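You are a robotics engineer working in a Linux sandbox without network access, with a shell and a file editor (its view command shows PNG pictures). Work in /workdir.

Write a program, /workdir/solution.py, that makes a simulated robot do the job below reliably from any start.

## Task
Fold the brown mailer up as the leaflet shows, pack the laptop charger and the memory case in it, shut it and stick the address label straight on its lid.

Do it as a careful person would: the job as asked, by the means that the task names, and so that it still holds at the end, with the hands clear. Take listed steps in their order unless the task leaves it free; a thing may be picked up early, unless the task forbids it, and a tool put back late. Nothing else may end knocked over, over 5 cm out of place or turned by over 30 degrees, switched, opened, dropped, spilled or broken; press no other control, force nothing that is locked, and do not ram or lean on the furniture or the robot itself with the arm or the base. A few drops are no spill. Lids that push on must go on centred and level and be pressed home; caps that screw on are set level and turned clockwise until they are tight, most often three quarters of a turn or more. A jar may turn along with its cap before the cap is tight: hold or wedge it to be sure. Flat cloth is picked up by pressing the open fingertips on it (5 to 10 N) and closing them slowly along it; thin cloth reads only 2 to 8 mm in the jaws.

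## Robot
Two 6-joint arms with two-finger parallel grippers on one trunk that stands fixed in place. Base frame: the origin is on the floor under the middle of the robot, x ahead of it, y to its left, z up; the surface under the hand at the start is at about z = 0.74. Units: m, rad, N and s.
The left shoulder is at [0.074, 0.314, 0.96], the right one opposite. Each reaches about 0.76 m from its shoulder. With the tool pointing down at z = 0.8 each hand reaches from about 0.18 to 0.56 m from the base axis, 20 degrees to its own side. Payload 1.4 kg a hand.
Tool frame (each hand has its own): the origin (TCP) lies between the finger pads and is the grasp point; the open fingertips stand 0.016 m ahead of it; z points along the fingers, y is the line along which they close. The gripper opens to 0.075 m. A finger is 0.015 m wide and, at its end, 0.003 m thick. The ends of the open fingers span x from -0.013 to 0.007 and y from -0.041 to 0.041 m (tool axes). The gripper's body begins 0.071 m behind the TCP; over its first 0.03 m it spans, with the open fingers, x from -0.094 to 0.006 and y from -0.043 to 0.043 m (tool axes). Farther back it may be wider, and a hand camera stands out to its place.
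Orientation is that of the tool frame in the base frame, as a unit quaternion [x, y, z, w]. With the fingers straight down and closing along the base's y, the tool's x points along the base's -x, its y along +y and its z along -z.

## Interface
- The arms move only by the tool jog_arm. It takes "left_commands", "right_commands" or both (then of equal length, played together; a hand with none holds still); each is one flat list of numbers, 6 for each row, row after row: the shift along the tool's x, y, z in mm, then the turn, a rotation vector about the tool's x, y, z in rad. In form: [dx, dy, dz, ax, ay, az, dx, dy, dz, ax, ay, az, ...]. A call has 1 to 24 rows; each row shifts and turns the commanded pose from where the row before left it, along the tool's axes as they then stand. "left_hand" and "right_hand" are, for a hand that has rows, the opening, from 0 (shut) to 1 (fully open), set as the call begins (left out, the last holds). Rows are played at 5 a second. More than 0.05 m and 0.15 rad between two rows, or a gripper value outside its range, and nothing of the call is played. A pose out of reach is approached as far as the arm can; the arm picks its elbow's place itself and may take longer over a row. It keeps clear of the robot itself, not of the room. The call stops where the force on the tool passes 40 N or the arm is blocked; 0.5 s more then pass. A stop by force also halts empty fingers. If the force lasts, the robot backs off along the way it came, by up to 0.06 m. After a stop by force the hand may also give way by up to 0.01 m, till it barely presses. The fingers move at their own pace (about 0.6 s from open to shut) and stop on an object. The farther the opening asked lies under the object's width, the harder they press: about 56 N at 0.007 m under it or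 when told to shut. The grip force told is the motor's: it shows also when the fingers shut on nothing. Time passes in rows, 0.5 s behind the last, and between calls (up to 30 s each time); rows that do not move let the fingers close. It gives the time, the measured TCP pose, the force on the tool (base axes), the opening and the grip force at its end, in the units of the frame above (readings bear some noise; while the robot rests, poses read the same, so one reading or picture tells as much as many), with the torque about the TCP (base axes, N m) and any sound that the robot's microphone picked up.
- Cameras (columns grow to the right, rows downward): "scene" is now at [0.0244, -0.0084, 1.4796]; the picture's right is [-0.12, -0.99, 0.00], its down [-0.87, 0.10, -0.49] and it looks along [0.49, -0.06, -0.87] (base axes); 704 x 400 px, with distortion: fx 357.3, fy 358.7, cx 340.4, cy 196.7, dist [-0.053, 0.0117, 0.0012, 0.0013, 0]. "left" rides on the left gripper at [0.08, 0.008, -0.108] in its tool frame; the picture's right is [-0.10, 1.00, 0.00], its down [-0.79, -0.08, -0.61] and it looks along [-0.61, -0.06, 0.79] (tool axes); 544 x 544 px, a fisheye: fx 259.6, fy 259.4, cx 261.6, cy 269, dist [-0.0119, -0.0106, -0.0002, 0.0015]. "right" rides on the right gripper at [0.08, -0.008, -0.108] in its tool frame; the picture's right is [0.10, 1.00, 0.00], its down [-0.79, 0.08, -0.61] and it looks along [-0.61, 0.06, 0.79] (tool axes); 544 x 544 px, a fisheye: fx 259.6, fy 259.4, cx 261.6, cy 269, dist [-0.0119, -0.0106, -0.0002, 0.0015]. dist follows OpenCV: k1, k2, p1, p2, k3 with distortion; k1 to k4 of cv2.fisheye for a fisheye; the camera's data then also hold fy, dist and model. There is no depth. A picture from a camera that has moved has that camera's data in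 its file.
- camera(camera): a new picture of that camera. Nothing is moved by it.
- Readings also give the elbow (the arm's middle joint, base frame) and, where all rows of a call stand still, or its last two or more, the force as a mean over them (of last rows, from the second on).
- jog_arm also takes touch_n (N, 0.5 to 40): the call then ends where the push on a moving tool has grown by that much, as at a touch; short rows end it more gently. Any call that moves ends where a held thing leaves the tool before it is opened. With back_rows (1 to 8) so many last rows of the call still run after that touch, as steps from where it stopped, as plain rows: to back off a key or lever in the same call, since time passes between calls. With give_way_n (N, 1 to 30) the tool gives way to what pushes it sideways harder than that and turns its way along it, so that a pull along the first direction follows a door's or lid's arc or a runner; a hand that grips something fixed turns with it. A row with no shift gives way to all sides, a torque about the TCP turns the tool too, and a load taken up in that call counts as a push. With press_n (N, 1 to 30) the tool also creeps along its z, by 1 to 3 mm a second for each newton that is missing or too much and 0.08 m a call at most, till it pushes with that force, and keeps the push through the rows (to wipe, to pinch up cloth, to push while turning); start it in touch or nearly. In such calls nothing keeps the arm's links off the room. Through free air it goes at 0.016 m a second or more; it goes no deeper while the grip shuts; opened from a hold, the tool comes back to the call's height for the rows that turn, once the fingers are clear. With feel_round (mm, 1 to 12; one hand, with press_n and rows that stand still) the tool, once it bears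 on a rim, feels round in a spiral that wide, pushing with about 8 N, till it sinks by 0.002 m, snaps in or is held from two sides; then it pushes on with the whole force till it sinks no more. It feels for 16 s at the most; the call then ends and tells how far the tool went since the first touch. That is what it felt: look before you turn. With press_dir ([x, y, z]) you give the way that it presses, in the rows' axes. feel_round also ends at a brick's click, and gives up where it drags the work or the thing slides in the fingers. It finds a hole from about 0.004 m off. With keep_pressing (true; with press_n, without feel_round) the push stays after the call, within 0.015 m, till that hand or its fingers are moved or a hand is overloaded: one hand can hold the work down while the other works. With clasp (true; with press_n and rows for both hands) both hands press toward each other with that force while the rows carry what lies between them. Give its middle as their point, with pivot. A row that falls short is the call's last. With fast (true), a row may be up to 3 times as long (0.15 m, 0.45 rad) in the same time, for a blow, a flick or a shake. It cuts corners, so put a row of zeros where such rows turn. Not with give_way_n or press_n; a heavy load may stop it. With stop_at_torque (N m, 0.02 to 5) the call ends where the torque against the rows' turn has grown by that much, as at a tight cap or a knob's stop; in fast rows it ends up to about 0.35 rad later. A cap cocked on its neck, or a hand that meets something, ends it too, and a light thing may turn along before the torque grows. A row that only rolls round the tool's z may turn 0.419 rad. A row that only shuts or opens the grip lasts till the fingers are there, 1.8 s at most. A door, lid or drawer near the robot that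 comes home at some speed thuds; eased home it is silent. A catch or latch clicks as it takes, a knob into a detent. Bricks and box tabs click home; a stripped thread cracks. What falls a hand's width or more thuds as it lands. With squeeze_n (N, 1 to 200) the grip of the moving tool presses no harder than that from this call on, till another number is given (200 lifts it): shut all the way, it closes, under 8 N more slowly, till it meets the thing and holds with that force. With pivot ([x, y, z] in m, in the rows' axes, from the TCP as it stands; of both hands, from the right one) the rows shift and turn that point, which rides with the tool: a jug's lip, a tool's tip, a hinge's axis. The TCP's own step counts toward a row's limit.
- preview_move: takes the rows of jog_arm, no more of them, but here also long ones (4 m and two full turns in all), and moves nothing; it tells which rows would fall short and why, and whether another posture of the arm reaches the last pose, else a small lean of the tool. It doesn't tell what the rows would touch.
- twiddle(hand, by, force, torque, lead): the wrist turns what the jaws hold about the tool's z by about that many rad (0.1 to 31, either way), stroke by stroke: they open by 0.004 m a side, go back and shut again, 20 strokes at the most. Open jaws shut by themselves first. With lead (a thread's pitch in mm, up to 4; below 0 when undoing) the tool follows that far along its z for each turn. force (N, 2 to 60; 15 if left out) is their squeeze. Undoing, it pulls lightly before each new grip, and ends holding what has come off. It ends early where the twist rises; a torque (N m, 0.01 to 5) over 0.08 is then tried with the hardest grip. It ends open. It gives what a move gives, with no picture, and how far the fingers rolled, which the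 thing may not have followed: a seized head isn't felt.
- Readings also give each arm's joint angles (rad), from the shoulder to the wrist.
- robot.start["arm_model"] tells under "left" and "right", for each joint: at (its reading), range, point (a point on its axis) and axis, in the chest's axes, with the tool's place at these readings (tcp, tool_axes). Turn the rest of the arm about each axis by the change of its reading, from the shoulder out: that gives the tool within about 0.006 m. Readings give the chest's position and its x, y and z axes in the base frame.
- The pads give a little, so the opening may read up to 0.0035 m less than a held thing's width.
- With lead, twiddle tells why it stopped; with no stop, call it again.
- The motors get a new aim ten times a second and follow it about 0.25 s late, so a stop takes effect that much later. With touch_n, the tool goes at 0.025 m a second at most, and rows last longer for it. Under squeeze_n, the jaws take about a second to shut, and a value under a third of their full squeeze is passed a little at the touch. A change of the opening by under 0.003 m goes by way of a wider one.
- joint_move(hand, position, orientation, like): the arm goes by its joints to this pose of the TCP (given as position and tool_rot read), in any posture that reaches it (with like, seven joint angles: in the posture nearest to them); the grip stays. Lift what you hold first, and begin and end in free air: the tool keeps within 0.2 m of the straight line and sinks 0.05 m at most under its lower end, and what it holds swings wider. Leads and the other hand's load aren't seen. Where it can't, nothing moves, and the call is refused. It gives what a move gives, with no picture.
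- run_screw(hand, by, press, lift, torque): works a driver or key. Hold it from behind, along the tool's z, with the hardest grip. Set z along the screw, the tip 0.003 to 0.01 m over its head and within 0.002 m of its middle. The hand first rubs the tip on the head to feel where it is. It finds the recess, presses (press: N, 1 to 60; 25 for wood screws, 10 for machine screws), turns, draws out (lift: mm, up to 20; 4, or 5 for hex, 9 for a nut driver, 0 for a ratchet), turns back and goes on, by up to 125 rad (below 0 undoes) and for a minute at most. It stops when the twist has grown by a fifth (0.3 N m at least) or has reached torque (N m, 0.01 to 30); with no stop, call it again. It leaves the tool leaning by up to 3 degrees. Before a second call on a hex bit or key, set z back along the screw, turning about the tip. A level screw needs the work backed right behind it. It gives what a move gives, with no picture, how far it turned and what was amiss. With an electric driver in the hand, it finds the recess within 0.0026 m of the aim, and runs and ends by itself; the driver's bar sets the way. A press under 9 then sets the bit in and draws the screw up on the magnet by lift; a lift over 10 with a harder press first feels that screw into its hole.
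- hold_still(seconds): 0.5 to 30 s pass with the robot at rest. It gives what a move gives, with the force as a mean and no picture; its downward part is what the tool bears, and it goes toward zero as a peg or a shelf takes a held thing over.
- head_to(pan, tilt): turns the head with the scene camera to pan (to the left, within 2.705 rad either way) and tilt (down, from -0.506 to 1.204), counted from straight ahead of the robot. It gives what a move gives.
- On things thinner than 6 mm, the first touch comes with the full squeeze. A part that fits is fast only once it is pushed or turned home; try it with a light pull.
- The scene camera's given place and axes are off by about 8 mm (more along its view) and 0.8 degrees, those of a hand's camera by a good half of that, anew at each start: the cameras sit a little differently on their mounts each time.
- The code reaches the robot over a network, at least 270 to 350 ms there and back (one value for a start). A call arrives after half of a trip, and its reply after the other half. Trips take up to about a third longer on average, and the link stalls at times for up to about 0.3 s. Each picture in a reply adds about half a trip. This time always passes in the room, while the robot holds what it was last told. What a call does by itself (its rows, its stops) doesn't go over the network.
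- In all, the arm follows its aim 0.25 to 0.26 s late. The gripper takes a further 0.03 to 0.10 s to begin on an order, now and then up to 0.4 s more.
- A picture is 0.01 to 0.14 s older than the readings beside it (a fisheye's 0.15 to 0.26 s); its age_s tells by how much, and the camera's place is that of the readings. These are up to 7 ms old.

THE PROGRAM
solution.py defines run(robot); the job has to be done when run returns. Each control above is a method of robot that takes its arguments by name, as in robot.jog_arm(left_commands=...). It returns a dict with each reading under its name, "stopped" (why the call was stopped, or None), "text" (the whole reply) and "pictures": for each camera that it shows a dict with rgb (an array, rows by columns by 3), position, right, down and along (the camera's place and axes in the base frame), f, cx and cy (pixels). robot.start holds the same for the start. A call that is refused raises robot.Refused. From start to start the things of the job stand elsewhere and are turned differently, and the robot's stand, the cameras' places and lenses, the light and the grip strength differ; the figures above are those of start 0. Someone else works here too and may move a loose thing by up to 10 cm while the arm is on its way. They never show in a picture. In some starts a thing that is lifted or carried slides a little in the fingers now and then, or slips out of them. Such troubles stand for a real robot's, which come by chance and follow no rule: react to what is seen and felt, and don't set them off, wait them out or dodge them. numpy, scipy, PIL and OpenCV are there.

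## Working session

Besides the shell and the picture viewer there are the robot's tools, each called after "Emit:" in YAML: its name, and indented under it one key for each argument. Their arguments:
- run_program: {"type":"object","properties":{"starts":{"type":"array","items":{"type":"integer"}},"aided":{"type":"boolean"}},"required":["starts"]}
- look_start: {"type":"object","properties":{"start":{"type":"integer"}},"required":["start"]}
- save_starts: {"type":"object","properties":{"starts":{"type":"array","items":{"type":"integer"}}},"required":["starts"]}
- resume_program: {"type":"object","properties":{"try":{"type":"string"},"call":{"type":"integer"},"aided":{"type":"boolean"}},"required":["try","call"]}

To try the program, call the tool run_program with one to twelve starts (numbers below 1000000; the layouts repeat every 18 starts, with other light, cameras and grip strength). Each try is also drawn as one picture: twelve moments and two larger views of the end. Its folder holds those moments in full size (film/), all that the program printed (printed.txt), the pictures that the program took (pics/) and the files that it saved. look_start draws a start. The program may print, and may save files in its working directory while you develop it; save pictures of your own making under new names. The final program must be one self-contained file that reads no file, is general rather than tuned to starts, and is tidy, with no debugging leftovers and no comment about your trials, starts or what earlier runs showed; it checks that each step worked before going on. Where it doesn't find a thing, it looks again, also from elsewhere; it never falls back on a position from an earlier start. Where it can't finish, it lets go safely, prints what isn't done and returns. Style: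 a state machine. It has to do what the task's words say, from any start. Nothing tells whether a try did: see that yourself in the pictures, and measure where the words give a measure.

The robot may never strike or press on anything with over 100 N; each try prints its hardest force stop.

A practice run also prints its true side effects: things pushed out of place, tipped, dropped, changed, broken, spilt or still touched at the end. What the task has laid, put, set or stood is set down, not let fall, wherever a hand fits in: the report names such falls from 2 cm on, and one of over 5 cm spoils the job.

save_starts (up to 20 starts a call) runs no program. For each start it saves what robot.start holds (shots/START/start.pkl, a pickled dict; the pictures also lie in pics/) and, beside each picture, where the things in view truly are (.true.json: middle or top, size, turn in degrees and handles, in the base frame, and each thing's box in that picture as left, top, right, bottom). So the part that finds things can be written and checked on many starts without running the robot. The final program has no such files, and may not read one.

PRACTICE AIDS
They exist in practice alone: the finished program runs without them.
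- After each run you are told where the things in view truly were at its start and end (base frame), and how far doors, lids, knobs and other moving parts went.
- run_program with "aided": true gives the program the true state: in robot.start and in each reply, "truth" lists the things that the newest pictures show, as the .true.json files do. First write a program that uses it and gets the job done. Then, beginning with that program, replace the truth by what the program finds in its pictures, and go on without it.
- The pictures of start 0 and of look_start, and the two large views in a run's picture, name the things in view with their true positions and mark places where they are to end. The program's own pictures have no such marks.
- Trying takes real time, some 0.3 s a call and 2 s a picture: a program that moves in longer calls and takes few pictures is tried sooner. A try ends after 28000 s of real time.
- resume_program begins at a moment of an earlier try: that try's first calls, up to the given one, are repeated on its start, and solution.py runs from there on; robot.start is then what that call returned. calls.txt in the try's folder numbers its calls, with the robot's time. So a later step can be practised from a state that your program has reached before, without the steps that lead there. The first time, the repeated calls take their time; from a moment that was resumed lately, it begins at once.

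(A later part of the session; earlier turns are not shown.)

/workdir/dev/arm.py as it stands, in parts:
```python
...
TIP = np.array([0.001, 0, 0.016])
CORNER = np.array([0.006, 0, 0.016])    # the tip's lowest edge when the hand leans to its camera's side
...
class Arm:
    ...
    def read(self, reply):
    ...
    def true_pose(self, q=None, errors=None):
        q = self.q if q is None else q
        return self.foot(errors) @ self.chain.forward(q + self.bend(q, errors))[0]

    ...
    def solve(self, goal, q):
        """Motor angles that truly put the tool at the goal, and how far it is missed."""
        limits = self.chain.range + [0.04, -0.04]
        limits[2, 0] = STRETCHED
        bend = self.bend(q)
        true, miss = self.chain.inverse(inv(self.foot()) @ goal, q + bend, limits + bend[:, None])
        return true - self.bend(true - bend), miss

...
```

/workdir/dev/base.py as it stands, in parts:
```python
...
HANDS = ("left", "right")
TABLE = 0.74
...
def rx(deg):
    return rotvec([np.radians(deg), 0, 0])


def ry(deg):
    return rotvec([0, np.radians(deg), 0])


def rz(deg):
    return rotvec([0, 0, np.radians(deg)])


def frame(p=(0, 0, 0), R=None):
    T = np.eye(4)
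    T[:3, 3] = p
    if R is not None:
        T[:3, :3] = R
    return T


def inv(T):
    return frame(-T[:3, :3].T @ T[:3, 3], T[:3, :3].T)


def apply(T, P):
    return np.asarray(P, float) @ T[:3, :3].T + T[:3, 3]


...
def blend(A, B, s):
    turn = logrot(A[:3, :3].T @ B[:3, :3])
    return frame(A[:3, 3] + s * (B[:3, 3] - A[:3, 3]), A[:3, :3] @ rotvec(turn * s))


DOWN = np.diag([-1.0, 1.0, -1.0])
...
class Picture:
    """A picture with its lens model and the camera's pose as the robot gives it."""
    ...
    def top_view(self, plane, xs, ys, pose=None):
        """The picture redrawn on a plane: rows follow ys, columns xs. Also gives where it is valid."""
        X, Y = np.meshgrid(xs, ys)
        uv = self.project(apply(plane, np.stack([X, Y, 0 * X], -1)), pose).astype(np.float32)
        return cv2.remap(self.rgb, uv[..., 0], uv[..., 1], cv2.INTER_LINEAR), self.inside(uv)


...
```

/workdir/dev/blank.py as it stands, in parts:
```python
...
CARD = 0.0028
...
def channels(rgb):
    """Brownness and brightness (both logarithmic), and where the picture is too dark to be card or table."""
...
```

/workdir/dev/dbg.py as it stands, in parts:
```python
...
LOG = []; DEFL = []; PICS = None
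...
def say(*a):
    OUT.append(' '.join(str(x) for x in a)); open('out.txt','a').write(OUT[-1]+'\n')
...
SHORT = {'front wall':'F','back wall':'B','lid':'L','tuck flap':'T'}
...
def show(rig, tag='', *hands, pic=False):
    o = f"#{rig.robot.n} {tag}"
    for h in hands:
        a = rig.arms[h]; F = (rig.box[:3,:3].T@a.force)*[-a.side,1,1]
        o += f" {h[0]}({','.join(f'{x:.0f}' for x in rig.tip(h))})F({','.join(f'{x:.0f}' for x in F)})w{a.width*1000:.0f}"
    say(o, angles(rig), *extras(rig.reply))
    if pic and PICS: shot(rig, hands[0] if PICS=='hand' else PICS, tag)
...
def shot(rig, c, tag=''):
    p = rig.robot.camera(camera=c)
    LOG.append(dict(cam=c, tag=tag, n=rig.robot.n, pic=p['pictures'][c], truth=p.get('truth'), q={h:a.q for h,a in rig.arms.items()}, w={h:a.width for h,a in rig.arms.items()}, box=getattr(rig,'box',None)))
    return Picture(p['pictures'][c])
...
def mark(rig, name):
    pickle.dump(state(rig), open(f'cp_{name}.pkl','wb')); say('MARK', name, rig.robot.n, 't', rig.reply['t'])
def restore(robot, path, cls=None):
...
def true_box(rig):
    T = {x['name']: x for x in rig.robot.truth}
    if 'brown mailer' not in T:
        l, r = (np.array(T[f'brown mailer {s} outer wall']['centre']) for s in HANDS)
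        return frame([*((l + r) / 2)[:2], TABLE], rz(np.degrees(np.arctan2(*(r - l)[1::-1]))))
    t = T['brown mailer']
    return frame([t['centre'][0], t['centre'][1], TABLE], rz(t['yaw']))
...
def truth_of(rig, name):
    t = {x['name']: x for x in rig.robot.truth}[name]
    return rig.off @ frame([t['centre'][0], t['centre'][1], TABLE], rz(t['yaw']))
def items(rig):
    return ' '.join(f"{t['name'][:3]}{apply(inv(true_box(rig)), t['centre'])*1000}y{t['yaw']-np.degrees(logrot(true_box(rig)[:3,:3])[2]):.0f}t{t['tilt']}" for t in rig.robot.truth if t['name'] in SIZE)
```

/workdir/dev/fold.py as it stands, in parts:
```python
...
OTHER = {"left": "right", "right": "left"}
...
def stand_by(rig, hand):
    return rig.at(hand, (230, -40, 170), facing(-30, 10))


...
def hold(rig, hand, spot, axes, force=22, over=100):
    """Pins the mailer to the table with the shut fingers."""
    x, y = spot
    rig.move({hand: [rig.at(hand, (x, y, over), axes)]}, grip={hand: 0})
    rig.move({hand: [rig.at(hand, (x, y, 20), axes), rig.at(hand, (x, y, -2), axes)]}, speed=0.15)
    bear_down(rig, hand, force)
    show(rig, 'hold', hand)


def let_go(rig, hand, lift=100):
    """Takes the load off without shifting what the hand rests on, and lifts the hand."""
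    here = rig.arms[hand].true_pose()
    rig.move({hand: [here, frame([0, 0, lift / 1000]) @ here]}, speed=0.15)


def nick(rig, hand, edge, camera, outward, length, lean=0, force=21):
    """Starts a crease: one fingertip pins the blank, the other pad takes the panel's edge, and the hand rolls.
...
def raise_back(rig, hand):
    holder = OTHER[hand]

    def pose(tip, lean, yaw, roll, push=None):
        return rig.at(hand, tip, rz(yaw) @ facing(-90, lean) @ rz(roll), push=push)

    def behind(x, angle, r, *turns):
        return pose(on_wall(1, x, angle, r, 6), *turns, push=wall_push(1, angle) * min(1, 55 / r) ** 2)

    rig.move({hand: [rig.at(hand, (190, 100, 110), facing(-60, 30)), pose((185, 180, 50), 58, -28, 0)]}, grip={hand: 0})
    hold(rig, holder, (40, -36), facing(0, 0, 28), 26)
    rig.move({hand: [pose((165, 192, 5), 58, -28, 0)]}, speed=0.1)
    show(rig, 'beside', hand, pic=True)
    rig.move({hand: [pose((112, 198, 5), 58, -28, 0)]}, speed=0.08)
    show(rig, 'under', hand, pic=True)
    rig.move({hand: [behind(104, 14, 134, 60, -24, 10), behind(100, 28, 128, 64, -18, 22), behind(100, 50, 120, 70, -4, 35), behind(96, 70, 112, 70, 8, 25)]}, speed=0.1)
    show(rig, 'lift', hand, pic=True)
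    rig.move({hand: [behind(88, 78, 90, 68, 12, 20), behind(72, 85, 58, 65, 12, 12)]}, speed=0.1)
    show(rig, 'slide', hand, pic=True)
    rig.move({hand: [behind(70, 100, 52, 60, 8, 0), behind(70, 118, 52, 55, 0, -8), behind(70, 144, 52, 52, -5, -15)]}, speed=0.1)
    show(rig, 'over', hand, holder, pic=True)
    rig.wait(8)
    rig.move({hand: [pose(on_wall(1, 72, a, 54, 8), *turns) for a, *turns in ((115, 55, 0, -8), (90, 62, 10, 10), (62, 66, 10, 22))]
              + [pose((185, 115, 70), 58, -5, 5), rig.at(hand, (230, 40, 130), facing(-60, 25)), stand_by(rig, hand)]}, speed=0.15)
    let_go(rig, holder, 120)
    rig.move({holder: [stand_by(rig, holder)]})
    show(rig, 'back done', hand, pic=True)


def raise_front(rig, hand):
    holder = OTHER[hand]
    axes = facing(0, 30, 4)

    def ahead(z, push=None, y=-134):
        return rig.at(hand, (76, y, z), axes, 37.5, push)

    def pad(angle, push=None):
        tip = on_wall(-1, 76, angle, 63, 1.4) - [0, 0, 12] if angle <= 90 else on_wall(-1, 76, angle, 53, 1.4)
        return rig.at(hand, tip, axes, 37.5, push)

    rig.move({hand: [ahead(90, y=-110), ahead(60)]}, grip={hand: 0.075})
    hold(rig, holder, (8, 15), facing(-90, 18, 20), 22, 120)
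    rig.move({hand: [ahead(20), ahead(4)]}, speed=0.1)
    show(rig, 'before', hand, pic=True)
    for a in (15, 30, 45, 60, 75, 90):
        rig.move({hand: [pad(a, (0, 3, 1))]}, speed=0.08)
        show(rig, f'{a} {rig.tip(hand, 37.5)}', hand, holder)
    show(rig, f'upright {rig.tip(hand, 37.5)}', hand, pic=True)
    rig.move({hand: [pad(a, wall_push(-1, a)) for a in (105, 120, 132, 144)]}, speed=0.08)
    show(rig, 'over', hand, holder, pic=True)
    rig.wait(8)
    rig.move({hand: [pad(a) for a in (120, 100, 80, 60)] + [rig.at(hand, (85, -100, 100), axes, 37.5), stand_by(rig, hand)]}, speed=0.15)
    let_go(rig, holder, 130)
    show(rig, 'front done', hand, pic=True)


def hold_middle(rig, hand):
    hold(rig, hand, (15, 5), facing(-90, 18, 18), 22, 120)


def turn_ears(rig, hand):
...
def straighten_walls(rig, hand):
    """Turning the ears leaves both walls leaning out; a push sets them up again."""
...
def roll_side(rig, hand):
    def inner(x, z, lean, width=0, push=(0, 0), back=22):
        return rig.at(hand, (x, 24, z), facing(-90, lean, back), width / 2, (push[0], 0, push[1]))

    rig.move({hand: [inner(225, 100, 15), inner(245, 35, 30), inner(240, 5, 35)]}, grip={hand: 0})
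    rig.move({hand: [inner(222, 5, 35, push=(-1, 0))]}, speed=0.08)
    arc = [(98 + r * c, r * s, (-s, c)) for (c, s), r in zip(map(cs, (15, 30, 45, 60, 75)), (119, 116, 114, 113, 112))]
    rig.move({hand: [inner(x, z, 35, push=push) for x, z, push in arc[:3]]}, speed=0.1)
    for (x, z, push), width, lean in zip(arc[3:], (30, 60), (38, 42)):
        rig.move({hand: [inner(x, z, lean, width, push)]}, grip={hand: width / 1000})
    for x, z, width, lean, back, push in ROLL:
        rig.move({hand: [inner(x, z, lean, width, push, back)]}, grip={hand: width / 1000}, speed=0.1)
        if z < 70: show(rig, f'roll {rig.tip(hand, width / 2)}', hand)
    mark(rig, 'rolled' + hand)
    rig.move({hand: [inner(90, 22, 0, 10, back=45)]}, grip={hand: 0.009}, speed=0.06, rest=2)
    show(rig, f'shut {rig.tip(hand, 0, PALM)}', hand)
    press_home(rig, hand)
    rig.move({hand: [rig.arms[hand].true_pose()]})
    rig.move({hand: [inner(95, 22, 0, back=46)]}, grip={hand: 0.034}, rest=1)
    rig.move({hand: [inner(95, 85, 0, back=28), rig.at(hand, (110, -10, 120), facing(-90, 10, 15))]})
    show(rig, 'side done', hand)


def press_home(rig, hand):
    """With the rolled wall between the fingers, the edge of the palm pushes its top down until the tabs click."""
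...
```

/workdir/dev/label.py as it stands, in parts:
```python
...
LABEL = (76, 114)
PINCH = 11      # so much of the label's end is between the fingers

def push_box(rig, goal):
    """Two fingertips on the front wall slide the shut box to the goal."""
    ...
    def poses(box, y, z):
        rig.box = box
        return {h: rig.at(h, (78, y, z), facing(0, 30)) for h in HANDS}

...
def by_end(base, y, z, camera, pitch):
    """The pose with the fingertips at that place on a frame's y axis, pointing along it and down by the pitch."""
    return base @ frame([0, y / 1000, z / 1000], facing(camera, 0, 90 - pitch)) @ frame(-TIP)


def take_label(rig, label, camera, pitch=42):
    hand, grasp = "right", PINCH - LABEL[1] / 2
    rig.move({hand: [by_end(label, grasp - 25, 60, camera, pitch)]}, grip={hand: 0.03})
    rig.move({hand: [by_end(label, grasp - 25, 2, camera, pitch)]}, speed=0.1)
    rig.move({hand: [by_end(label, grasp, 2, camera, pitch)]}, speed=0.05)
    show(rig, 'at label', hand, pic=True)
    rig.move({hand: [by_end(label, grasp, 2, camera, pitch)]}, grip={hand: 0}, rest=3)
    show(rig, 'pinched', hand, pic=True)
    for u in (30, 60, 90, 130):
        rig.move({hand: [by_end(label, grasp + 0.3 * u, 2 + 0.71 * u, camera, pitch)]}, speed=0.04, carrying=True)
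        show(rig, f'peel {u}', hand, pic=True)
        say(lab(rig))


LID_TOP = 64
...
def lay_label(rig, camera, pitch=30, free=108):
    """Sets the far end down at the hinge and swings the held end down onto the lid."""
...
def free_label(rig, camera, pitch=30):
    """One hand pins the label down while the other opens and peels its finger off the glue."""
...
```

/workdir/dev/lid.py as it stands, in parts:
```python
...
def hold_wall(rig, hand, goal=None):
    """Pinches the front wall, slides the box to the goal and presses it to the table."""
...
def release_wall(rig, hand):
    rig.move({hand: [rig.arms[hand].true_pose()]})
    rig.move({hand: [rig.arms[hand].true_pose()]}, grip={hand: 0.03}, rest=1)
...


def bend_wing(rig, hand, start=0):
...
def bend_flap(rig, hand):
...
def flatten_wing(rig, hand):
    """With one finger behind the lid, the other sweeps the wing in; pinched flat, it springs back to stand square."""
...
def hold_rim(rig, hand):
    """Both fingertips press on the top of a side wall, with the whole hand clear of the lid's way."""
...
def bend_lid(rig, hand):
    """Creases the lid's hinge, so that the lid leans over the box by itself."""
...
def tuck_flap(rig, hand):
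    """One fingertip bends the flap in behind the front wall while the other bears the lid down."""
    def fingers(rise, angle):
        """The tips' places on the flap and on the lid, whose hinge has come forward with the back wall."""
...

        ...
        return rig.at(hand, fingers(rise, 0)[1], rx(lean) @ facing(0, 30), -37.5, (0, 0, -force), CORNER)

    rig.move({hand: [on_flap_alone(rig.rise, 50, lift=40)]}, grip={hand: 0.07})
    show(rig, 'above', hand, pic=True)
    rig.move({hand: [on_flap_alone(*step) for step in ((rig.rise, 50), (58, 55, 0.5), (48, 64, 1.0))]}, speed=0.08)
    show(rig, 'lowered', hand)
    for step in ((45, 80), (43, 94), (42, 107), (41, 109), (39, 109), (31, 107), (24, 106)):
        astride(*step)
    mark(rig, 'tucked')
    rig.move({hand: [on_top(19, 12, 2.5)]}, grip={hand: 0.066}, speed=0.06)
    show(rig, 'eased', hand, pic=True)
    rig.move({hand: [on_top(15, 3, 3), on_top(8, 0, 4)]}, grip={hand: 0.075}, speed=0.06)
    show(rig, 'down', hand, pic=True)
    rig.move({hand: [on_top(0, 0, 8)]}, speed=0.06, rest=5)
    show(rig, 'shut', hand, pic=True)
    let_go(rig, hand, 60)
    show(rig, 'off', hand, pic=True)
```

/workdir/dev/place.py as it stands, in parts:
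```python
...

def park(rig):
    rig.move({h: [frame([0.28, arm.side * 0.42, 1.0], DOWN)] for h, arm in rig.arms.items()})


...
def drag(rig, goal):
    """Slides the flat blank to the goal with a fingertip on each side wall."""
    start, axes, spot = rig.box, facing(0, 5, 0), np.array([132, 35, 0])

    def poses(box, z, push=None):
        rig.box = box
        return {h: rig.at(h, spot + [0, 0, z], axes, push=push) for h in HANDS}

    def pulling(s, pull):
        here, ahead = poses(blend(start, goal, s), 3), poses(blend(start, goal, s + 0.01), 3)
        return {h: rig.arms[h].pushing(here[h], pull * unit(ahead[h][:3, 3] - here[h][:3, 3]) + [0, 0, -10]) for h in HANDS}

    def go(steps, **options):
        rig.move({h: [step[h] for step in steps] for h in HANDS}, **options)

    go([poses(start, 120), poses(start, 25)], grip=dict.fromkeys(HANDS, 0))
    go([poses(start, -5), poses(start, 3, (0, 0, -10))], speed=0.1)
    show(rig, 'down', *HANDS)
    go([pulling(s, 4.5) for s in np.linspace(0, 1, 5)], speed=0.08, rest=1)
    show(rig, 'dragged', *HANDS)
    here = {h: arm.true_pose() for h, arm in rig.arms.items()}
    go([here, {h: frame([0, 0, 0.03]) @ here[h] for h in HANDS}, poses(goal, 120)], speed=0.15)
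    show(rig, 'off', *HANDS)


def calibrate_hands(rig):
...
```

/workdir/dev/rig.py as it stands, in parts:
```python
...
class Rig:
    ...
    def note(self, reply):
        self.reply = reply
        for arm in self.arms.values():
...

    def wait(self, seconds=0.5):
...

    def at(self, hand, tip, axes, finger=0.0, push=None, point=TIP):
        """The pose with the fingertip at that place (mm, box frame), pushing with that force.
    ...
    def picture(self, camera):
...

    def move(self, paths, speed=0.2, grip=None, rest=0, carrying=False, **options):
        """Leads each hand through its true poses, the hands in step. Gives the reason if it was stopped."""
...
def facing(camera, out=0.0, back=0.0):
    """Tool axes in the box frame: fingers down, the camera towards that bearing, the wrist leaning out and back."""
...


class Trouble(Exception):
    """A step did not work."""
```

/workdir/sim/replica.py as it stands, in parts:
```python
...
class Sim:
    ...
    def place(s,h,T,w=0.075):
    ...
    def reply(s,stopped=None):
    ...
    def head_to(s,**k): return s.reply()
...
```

View /workdir/tmp/a.png

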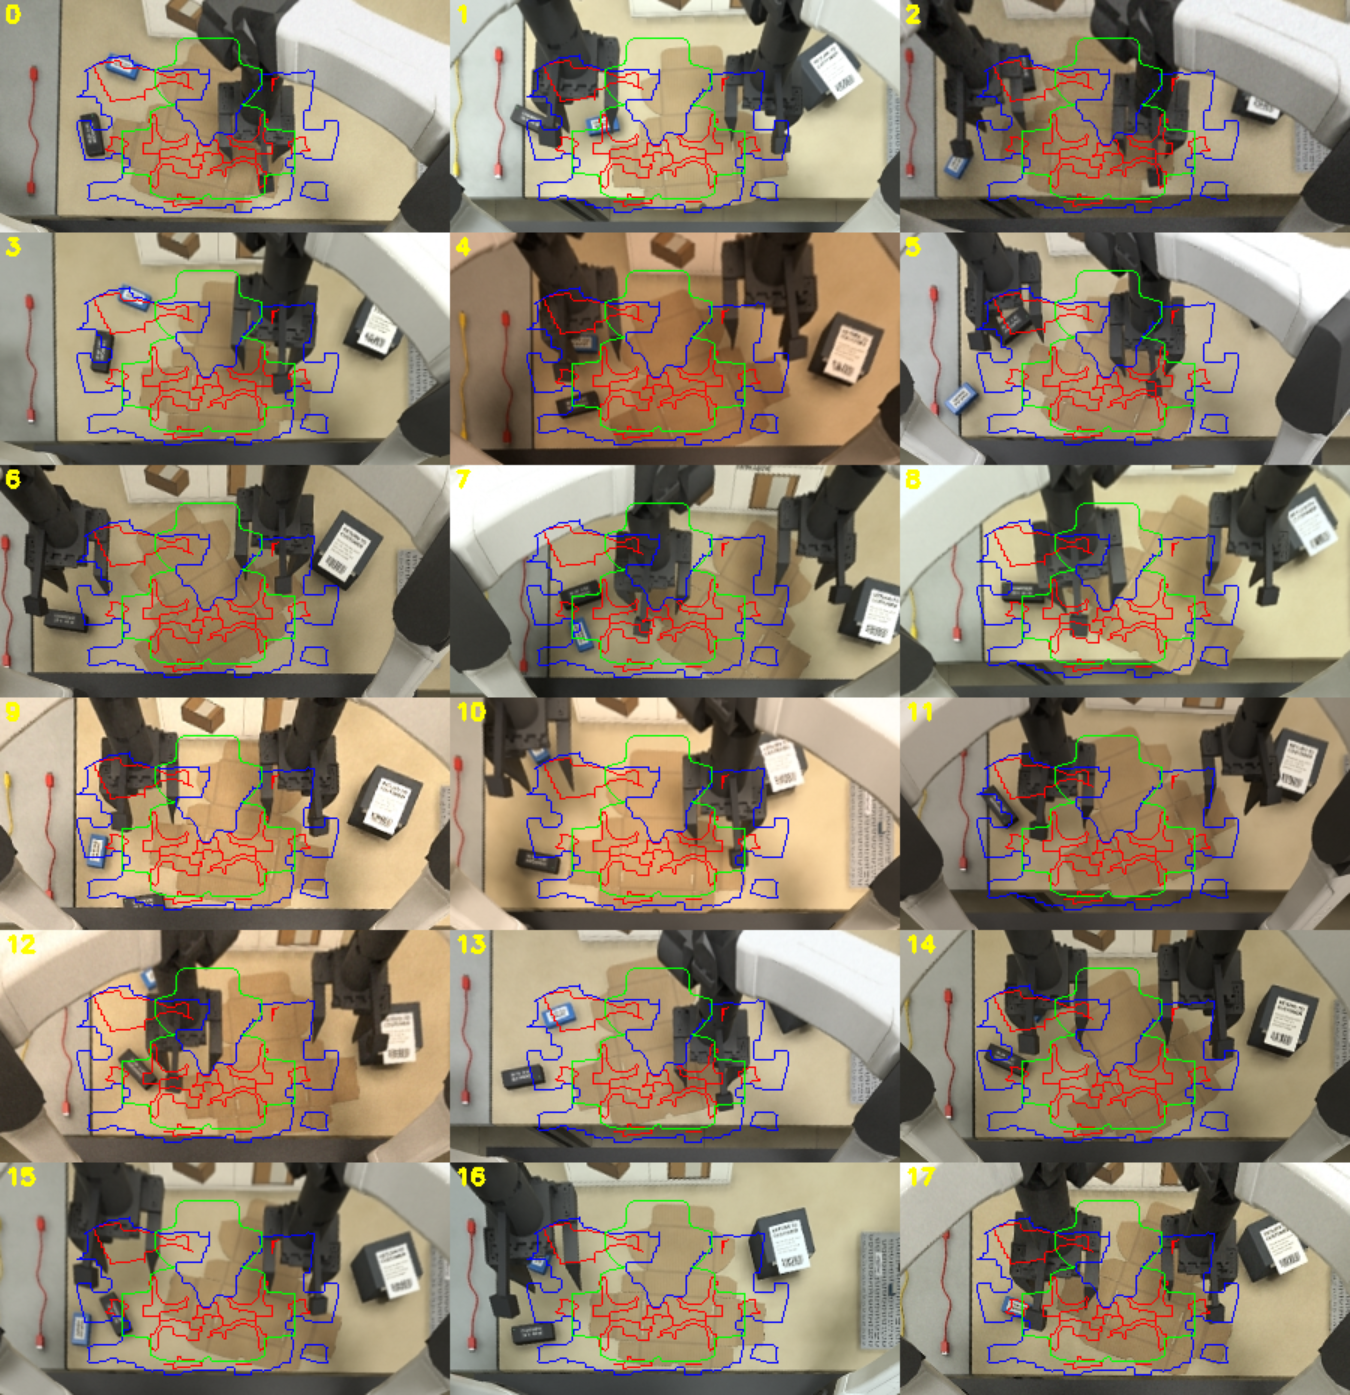

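```bash
cd /workdir; cat > dev/pack.py <<'E'


# ---------------------------------------------------------------- packing
CHARGER, CASE = "laptop charger", "memory case"
SIZE = {CHARGER: (105, 44, 22), CASE: (82, 42, 16)}
BERTH = {CHARGER: (-22, 24, 8), CASE: (30, -23, -8)}    # place in the box, and the hand's lean off the nearer wall
STAGES = ((-250, -98), (-250, 100))                     # beside the blank, where no folding hand comes down
HULL = np.array([(x, y, z) for y in (-43, 43) for x, z in ((6, -71), (-97, -71), (-75, -150))]
                + [(104, y, z) for y in (-20, 20) for z in (-104, -142)]) / 1000


def lifted(pose, mm):
    return frame([0, 0, mm / 1000]) @ pose


def yaw_of(pose):
    return np.degrees(np.arctan2(pose[1, 0], pose[0, 0]))


def reachable(arm, pose, margin=0.08):
    """Whether the arm takes the pose at ease, with the hand clear of the robot's own platform."""
    hull = apply(pose, HULL)
    if ((hull[:, 0] < 0.172) & (hull[:, 2] < 0.9)).any():
        return False
    q, start = arm.aimed, arm.goal
    for s in (0.33, 0.67, 1):
        q, miss = arm.solve(blend(start, pose, s), q)
    return miss < 0.001 and q[2] > 0.8 and np.abs(q[:, None] - arm.chain.range).min() > margin


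def grasp_on(turn, pitch=0, roll=0):
    """The tool's pose in an item's frame, with the jaws across the item."""
    height = 0.004 + 0.024 * np.sin(np.radians(abs(roll)))
    return frame([0, 0, height], rz(turn) @ ry(pitch) @ rx(roll) @ DOWN) @ frame(-TIP)


def choose_carry(arm, item, spot):
    """The most upright grasp that the arm reaches, and the goal nearest in heading to the spot's that goes with it."""
    for _, pitch, roll, turn in sorted((abs(p) / 12 + abs(r) / 4, p, r, t) for t in (0, 180)
                                       for p in (0, -10, 10, -20, 20, -30, 30) for r in (0, -6, 6, -12, 12, -18, 18)):
        grasp = grasp_on(turn, pitch, roll)
        if not all(reachable(arm, lifted(item @ grasp, z)) for z in (0, 50)):
            continue
        for heading in (0, 30, -30, 60, -60, 90, -90, 120, 150, 180):
            goal = spot @ frame(R=rz(turn + heading))
            if reachable(arm, goal @ grasp):
                return grasp, goal
    raise Trouble("an item lies out of reach")


def gap(a, size_a, b, size_b):
    """How far apart (mm) two rectangles on the table are; below zero if they overlap."""
    def along(one, size_one, other, size_other):
        corners = apply(inv(one) @ other, np.array([(x, y, 0) for x in (-1, 1) for y in (-1, 1)]) * size_other / 2000)
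        return np.max(np.maximum(corners.min(0), -corners.max(0))[:2] * 1000 - np.array(size_one[:2]) / 2)

    return max(along(a, size_a, b, size_b), along(b, size_b, a, size_a))


def holds(rig, name):
    return abs(1000 * rig.arms["left"].width - SIZE[name][1]) < 7


def hover(rig, take):
    rig.move({"left": [lifted(take, 70)]}, grip={"left": 0.075}, rest=1)


def pick_up(rig, name, take, height):
    """Grips the item and lifts it. Tells whether it is in the fingers."""
    rig.move({"left": [lifted(take, z) for z in (35, 20, 12, 6, 2, 0)]}, speed=0.1)
    rig.move({"left": [take]}, grip={"left": 0}, rest=3)
    show(rig, 'gripped', "left")
    if holds(rig, name):
        rig.move({"left": [lifted(take, z) for z in (4, 12, height)]}, speed=0.12, carrying=True)
    return holds(rig, name)


def set_down(rig, name, way, put):
    """Carries the item through the poses of the way and lowers it. Tells whether it stayed in the fingers."""
    if holds(rig, name):
        rig.move({"left": way}, speed=0.15, carrying=True)
    if holds(rig, name):
        rig.move({"left": [lifted(put, z) for z in (18, 10, 4, 0, -2)]}, speed=0.08, carrying=True)
        show(rig, 'down', "left")
    return holds(rig, name)


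def release(rig, name):
    here = rig.arms["left"].true_pose()
    rig.move({"left": [here]}, grip={"left": (SIZE[name][1] + 5) / 1000}, rest=2)
    rig.move({"left": [here @ frame([0, 0, -z]) for z in (0.008, 0.025, 0.09)]}, speed=0.12)


def move_item(rig, name, spot):
    """Carries the item low over the table to the spot, or as near to its heading as the grasp allows."""
    arm = rig.arms["left"]
    grasp, goal = choose_carry(arm, rig.things[name], spot)
    take, put = rig.things[name] @ grasp, goal @ grasp
    hover(rig, take)
    if not still_there(rig, name):
        return
    if pick_up(rig, name, rig.things[name] @ grasp, 34):
        set_down(rig, name, [lifted(put, 34)], put)
    release(rig, name)


def pack_item(rig, name):
    """Carries the item from beside the box to its berth."""
    x, y, lean = BERTH[name]
    turn = 180 * (abs(yaw_of(inv(rig.box) @ rig.things[name])) > 90)
    grasp = frame(R=rz(turn)) @ frame([0, 0, 0.007], rx(lean) @ DOWN) @ frame(-TIP)
    hover(rig, rig.things[name] @ grasp)
    if not still_there(rig, name):
        return
    put = rig.box @ frame([x / 1000, y / 1000, CARD], rz(turn)) @ grasp
    if pick_up(rig, name, rig.things[name] @ grasp, 88):
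        if PICS: shot(rig, 'left', 'carried ' + name)
        set_down(rig, name, [put @ frame([0, 0, -0.088])], put)
    release(rig, name)
E
python3 - <<'E'
import re
p='/workdir/dev/place.py'; s=open(p).read()
s=s.replace("""    go([poses(start, 120), poses(start, 25)], grip=dict.fromkeys(HANDS, 0))
    go([poses(start, -5), poses(start, 3, (0, 0, -10))], speed=0.1)
    show(rig, 'down', *HANDS)
""","""    go([poses(start, 120), poses(start, 30)], grip=dict.fromkeys(HANDS, 0))
    go([poses(start, z) for z in (20, 13, 8, 4, 0, -4)] + [poses(start, 3, (0, 0, -10))], speed=0.06)
""").replace("    show(rig, 'off', *HANDS)\n","")
open(p,'w').write(s)
p='/workdir/dev/fold.py'; s=open(p).read()
s=s.replace("""    for a in (15, 30, 45, 60, 75, 90):
        rig.move({hand: [pad(a, (0, 3, 1))]}, speed=0.08)
        show(rig, f'{a} {rig.tip(hand, 37.5)}', hand, holder)
""","""    rig.move({hand: [pad(a, (0, 3, 1)) for a in (15, 30, 45, 60, 75, 90)]}, speed=0.05)
""").replace("""    show(rig, 'over', hand, holder, pic=True)
    rig.wait(8)
    rig.move({hand: [pad(a) for""","""    show(rig, 'over', hand, holder, pic=True)
    rig.wait(25)
    rig.move({hand: [pad(a) for""").replace("    rig.wait(8)\n","    rig.wait(20)\n")
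s=s.replace("""(x, y, 20), axes), rig.at(hand, (x, y, -2), axes)]}, speed=0.15)""","""(x, y, z), axes) for z in (22, 12, 5, -2)]}, speed=0.15)""")
s=s.replace("    mark(rig, 'rolled' + hand)\n","").replace("    press_home(rig, hand)\n","    clicked = press_home(rig, hand)\n").replace("    show(rig, 'side done', hand)\n","    show(rig, 'side done', hand)\n    return clicked\n")
open(p,'w').write(s)
p='/workdir/dev/lid.py'; s=open(p).read()
s=s.replace("    mark(rig, 'tucked')\n","")
open(p,'w').write(s)
p='/workdir/dev/label.py'; s=open(p).read()
s=s.replace("PINCH = 11 ","PINCH = 13 ").replace("grasp - 25, 2,","grasp - 25, 1,").replace("grasp, 2, camera","grasp, 1, camera")
s=s.replace("""    for u in (30, 60, 90, 130):
        rig.move({hand: [by_end(label, grasp + 0.3 * u, 2 + 0.71 * u, camera, pitch)]}, speed=0.04, carrying=True)
        show(rig, f'peel {u}', hand, pic=True)
        say(lab(rig))
""","""    rig.move({hand: [by_end(label, grasp + 39, 95, camera, pitch)]}, speed=0.04, carrying=True)
    show(rig, 'peeled', hand, pic=True); lab(rig)
""")
s+='''

def rub_label(rig, label):
    """Lane by lane, the fingertips press on the label's middle and spread to its edges."""
    hand, spot = "right", inv(rig.box) @ label

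    def pose(y, z, force=0):
        tip = 1000 * apply(spot, [0, y / 1000, 0])
        return rig.at(hand, (tip[0], tip[1], LID_TOP + z), rz(yaw_of(spot)) @ facing(-90, 0, 22), push=(0, 0, -force), point=CORNER)

    rig.move({hand: [pose(0, 60)]}, grip={hand: 0})
    for y in (0, 13, 26, 39, 51, -13, -26, -39, -51):
        rig.move({hand: [pose(y, 10), pose(y, 10), pose(y, 10), pose(y, 3), pose(y, -1), pose(y, -1, 6)]}, grip={hand: 0.004}, speed=0.1)
        rig.move({hand: [pose(y, -1, 6)] * 5 + [pose(y, 0), pose(y, 10)]}, grip={hand: 0.068}, speed=0.1)
    rig.move({hand: [pose(0, 60), stand_by(rig, hand)]})
'''
open(p,'w').write(s)
E
cat > dev/job.py <<'E'


# ---------------------------------------------------------------- the job, state by state
LEFT, RIGHT = HANDS


def off_by(pose, goal):
    """How far (mm) and by what turn (degrees) a pose on the table is off the goal."""
    d = inv(goal) @ pose
    return 1000 * np.abs(d[:2, 3]).max(), abs(yaw_of(d))


def bring_blank(rig, goal):
    for _ in range(4):
        shift, turn = off_by(rig.box, goal)
        if shift < 9 and turn < 3.5:
            return
        drag(rig, goal)
        look(rig)
    if max(off_by(rig.box, goal)) > 20:
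        raise Trouble("the blank does not slide into place")


def survey(rig):
    """Finds everything, and picks a place to work: on the table, in reach of both hands and clear of the feeder."""
    look_round(rig)
    x, y = max(0.35, rig.table_edge + 0.147), np.clip(rig.things["label"][1, 3] + 0.335, 0.02, 0.06)
    rig.place = frame([x, y, TABLE], rz(-90))
    say('place', rig.place[:2, 3] * 1000, 'edge', rig.table_edge * 1000)
    return learn_hands


def learn_hands(rig):
    bring_blank(rig, frame([rig.place[0, 3], np.clip(rig.box[1, 3], -0.09, rig.place[1, 3]), TABLE], rz(-90)))
    calibrate_hands(rig)
    settle_camera(rig)
    return lay_ready


def stage(rig, k, box=None):
    return (rig.place if box is None else box) @ frame([*np.array(STAGES[k]) / 1000, 0])


def staged(rig, name, k):
    shift, turn = off_by(rig.things[name], stage(rig, k))
    return shift < 14 and min(turn, 180 - turn) < 14


def lay_ready(rig):
    """Lays both items beside the work place, out of the hands' way."""
    find_items(rig)
    plans = []
    for order in ((CHARGER, CASE), (CASE, CHARGER)):
        for k, name in enumerate(order):
            other = order[1 - k]
            room = gap(stage(rig, k), (110, 70, 0), rig.things[other], SIZE[other])
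            way = sum(np.linalg.norm((rig.things[n] - stage(rig, j))[:2, 3]) for j, n in enumerate(order))
            if not staged(rig, name, k):
                plans.append((way + 0.05 * max(0, 5 - room), name, k))
            elif staged(rig, other, 1 - k):
                return nick_strips
    _, name, k = min(plans)
    move_item(rig, name, stage(rig, k))
    return lay_ready


def nick_strips(rig):
    look(rig)
    bring_blank(rig, rig.place)
    for hand in HANDS:
        if rig.folds[hand[0] + "i"] < 9:
            nick(rig, hand, (230, 0), -90, 0, 63.5)
            return nick_strips
    return nick_wing


def nick_wing(rig):
    if rig.folds["lw"] > 11:
        return nick_front
    nick(rig, LEFT, (142, 202), -90, 0, 56, 34)
    look(rig)
    bring_blank(rig, rig.place)
    return nick_wing


def nick_front(rig):
    if rig.folds["F"] > 11:
        return back_wall
    nick(rig, LEFT, (50, -124.5), 0, -90, 65, 0, 27)
    look(rig)
    return nick_front


def back_wall(rig):
    if rig.folds["B"] > 75:
        return front_wall
    ready(rig)
    raise_back(rig, LEFT)
    look(rig)
    return back_wall


def front_wall(rig):
    if rig.folds["F"] > 75:
        return left_side
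    ready(rig)
    raise_front(rig, LEFT)
    look(rig)
    return front_wall


def fold_side(rig, hand):
    ready(rig)
    hold_middle(rig, OTHER[hand])
    turn_ears(rig, hand)
    if hand == LEFT:
        straighten_walls(rig, hand)
    clicked = roll_side(rig, hand)
    let_go(rig, OTHER[hand], 130)
    look(rig)
    if rig.folds[hand[0] + "o"] < 80:
        raise Trouble(f"the {hand} side wall is not locked")


def left_side(rig):
    fold_side(rig, LEFT)
    return right_side


def right_side(rig):
    fold_side(rig, RIGHT)
    return pack


def in_box(rig, name):
    corners = apply(inv(rig.box) @ rig.things[name], np.array([(x, y, 0) for x in (-1, 1) for y in (-1, 1)]) * SIZE[name] / 2000)
    return (np.abs(corners[:, :2]) < [0.093, 0.062]).all()


def pack(rig):
    find_items(rig)
    for name in (CHARGER, CASE):
        if in_box(rig, name):
            continue
        turn = off_by(rig.things[name], rig.box)[1]
        if min(turn, 180 - turn) < 40 and -0.33 < apply(inv(rig.box), rig.things[name][:3, 3])[0] < -0.17:
            pack_item(rig, name)
        else:
            other = CASE if name == CHARGER else CHARGER
            move_item(rig, name, max((stage(rig, k) for k in (0, 1)), key=lambda s: gap(s, SIZE[name], rig.things[other], SIZE[other])))
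        return pack
    return left_wing


def fold_wing(rig, hand):
    ready(rig)
    hold_wall(rig, OTHER[hand], frame([0.355, rig.place[1, 3], TABLE], rz(-90)))
    if rig.folds[hand[0] + "w"] < 40:
        bend_wing(rig, hand, rig.folds[hand[0] + "w"])
    look(rig, [hand])
    ready(rig, [hand])
    flatten_wing(rig, hand)
    release_wall(rig, OTHER[hand])
    look(rig)


def left_wing(rig):
    if rig.folds["lw"] > 86:
        return right_wing
    fold_wing(rig, LEFT)
    return left_wing


def right_wing(rig):
    if rig.folds["rw"] > 86:
        return flap
    fold_wing(rig, RIGHT)
    return right_wing


def flap(rig):
    if rig.folds["T"] > 40:
        return shut
    ready(rig)
    hold_wall(rig, LEFT, frame([0.355, rig.place[1, 3], TABLE], rz(-90)))
    bend_flap(rig, RIGHT)
    release_wall(rig, LEFT)
    look(rig)
    return flap


def shut(rig):
    if rig.rise < 6:
        return label
    ready(rig)
    hold_rim(rig, LEFT)
    if rig.rise > 75:
        bend_lid(rig, RIGHT)
        look(rig, [RIGHT])
        ready(rig, [RIGHT])
    tuck_flap(rig, RIGHT)
    let_go(rig, LEFT, 60)
    look(rig)
    return shut


def label(rig):
    arm = rig.arms[RIGHT]
    ready(rig)
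    find_label(rig)
    pinch = rig.things["label"]
    camera = next((c for c in (0, 180) if all(reachable(arm, by_end(pinch, y, z, c, 42), 0.05) for y, z in ((-69, 0), (-44, 0), (-5, 95)))), 0)
    say('camera', camera)
    push_box(rig, frame([0.415, rig.place[1, 3], TABLE], rz(-75 if camera == 0 else -60)))
    look(rig)
    ready(rig)
    take_label(rig, pinch, camera)
    lay_label(rig, camera)
    free_label(rig, camera)
    look(rig)
    find_label(rig); lab(rig)
    ready(rig)
    rub_label(rig, rig.things["label"])
    look(rig); lab(rig)
    return None


def work(rig, state):
    visits = {}
    while state:
        visits[state] = visits.get(state, 0) + 1
        if visits[state] > (12 if state in (lay_ready, pack) else 6 if state is nick_strips else 4):
            raise Trouble(f"{state.__name__} does not succeed")
        mark(rig, state.__name__ + str(visits[state]))
        state = state(rig)
E
cat > dev/truth.py <<'E'


def ready(rig, hands=HANDS):
    rig.move({h: [stand_by(rig, h)] for h in hands})
def look(rig, hands=HANDS):
    park(rig, hands); shot(rig, 'scene', 'look')
    rig.box = rig.off @ true_box(rig)
    rig.folds.update({SHORT[t['name'][13:]]: t['now'] for t in rig.robot.truth if t['name'][13:] in SHORT and 'now' in t})
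    rig.rise = 180 - rig.folds['L'] - rig.folds['B']
    for t in rig.robot.truth:
        if t['name'] in SIZE: rig.things[t['name']] = truth_of(rig, t['name'])
        if t['name'] == 'address label': rig.things['label'] = lifted(truth_of(rig, t['name']), t['foot_top_z'][1] * 1000 - 740)
    show(rig, 'look')
def look_round(rig):
    park(rig); rig.note(rig.robot.head_to(pan=0, tilt=1.0))
    rig.off = np.eye(4); rig.folds = dict.fromkeys(SHORT.values(), 0); rig.things = {}
    look(rig)
    rig.table_edge = table_edge(Picture(LOG[-1]['pic']))
def table_edge(picture):
    xs = np.arange(0.16, 0.29, 0.002)
    view, valid = picture.top_view(frame([0, 0, TABLE]), xs, np.arange(-0.2, 0.22, 0.004))
    step = np.diff(channels(view)[1], axis=1)
    return xs[np.median(step, axis=0).argmax()]
def settle_camera(rig):
    box = rig.box; look(rig); rig.off = box @ inv(true_box(rig)); look(rig, ())
def find_items(rig): look(rig); say(items(rig))
def find_label(rig): pass
def still_there(rig, name):
    old = rig.things[name]; shot(rig, 'left', 'hover ' + name)
    if name not in [t['name'] for t in rig.robot.truth]: say('not seen'); return False
    rig.things[name] = truth_of(rig, name); d = off_by(rig.things[name], old)
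    if max(d) > 12: say('moved', d)
    return max(d) < 12
def lab(rig): say(*[f"  label {apply(inv(true_box(rig)), t['centre'])*1000} y{t['yaw']} t{t['tilt']} {np.array(t['foot_top_z'])*1000-740}" for t in rig.robot.truth if 'address' in t['name']])
E
python3 - <<'E'
p='/workdir/dev/place.py'; s=open(p).read()
s=s.replace("""def park(rig):
    rig.move({h: [frame([0.28, arm.side * 0.42, 1.0], DOWN)] for h, arm in rig.arms.items()})
""","""def park(rig, hands=HANDS):
    \"\"\"Takes the hands up and out of the scene camera's view.\"\"\"
    def way(arm):
        return [frame([0, 0, np.clip(0.9 - arm.goal[2, 3], 0, 0.06)]) @ arm.goal, frame([0.28, arm.side * 0.42, 1.0], DOWN)]

    if hands:
        rig.move({h: way(rig.arms[h]) for h in hands})
""")
open(p,'w').write(s)
p='/workdir/dev/dbg.py'; s=open(p).read()
s=s.replace("say('MARK', name, rig.robot.n, 't', rig.reply['t'])","say('MARK', name, rig.robot.n, 't', rig.reply['t'], time.strftime('%H:%M:%S')); pickle.dump(dict(log=LOG), open('log.pkl','wb'))")
s=s.replace("""    if 'brown mailer' not in T:
""","""    if 'brown mailer' not in T:
        if not all(f'brown mailer {s} outer wall' in T for s in HANDS): return inv(rig.off) @ rig.box
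""")
open(p,'w').write(s)
E
cat > dev/all.py <<'E'
RESUME = None; PICS = None
def go(rig): work(rig, survey)
E
cat > build.sh <<'E'
cd /workdir/dev; cat base.py blank.py arm.py rig.py place.py fold.py pack.py lid.py label.py job.py dbg.py "$@" > ../solution.py; python3 -m py_compile ../solution.py
E
./build.sh truth.py all.py; python3 - <<'E'
import sys; sys.path.insert(0,'/workdir')
from solution import *
print([round(table_edge(Picture(pickle.load(open(f'/workdir/shots/{s}/start.pkl','rb'))['pictures']['scene']))*1000) for s in range(18)])
E
```

```text
[178, 170, 240, 208, 188, 206, 204, 192, 240, 198, 188, 248, 212, 242, 206, 206, 206, 192]
```

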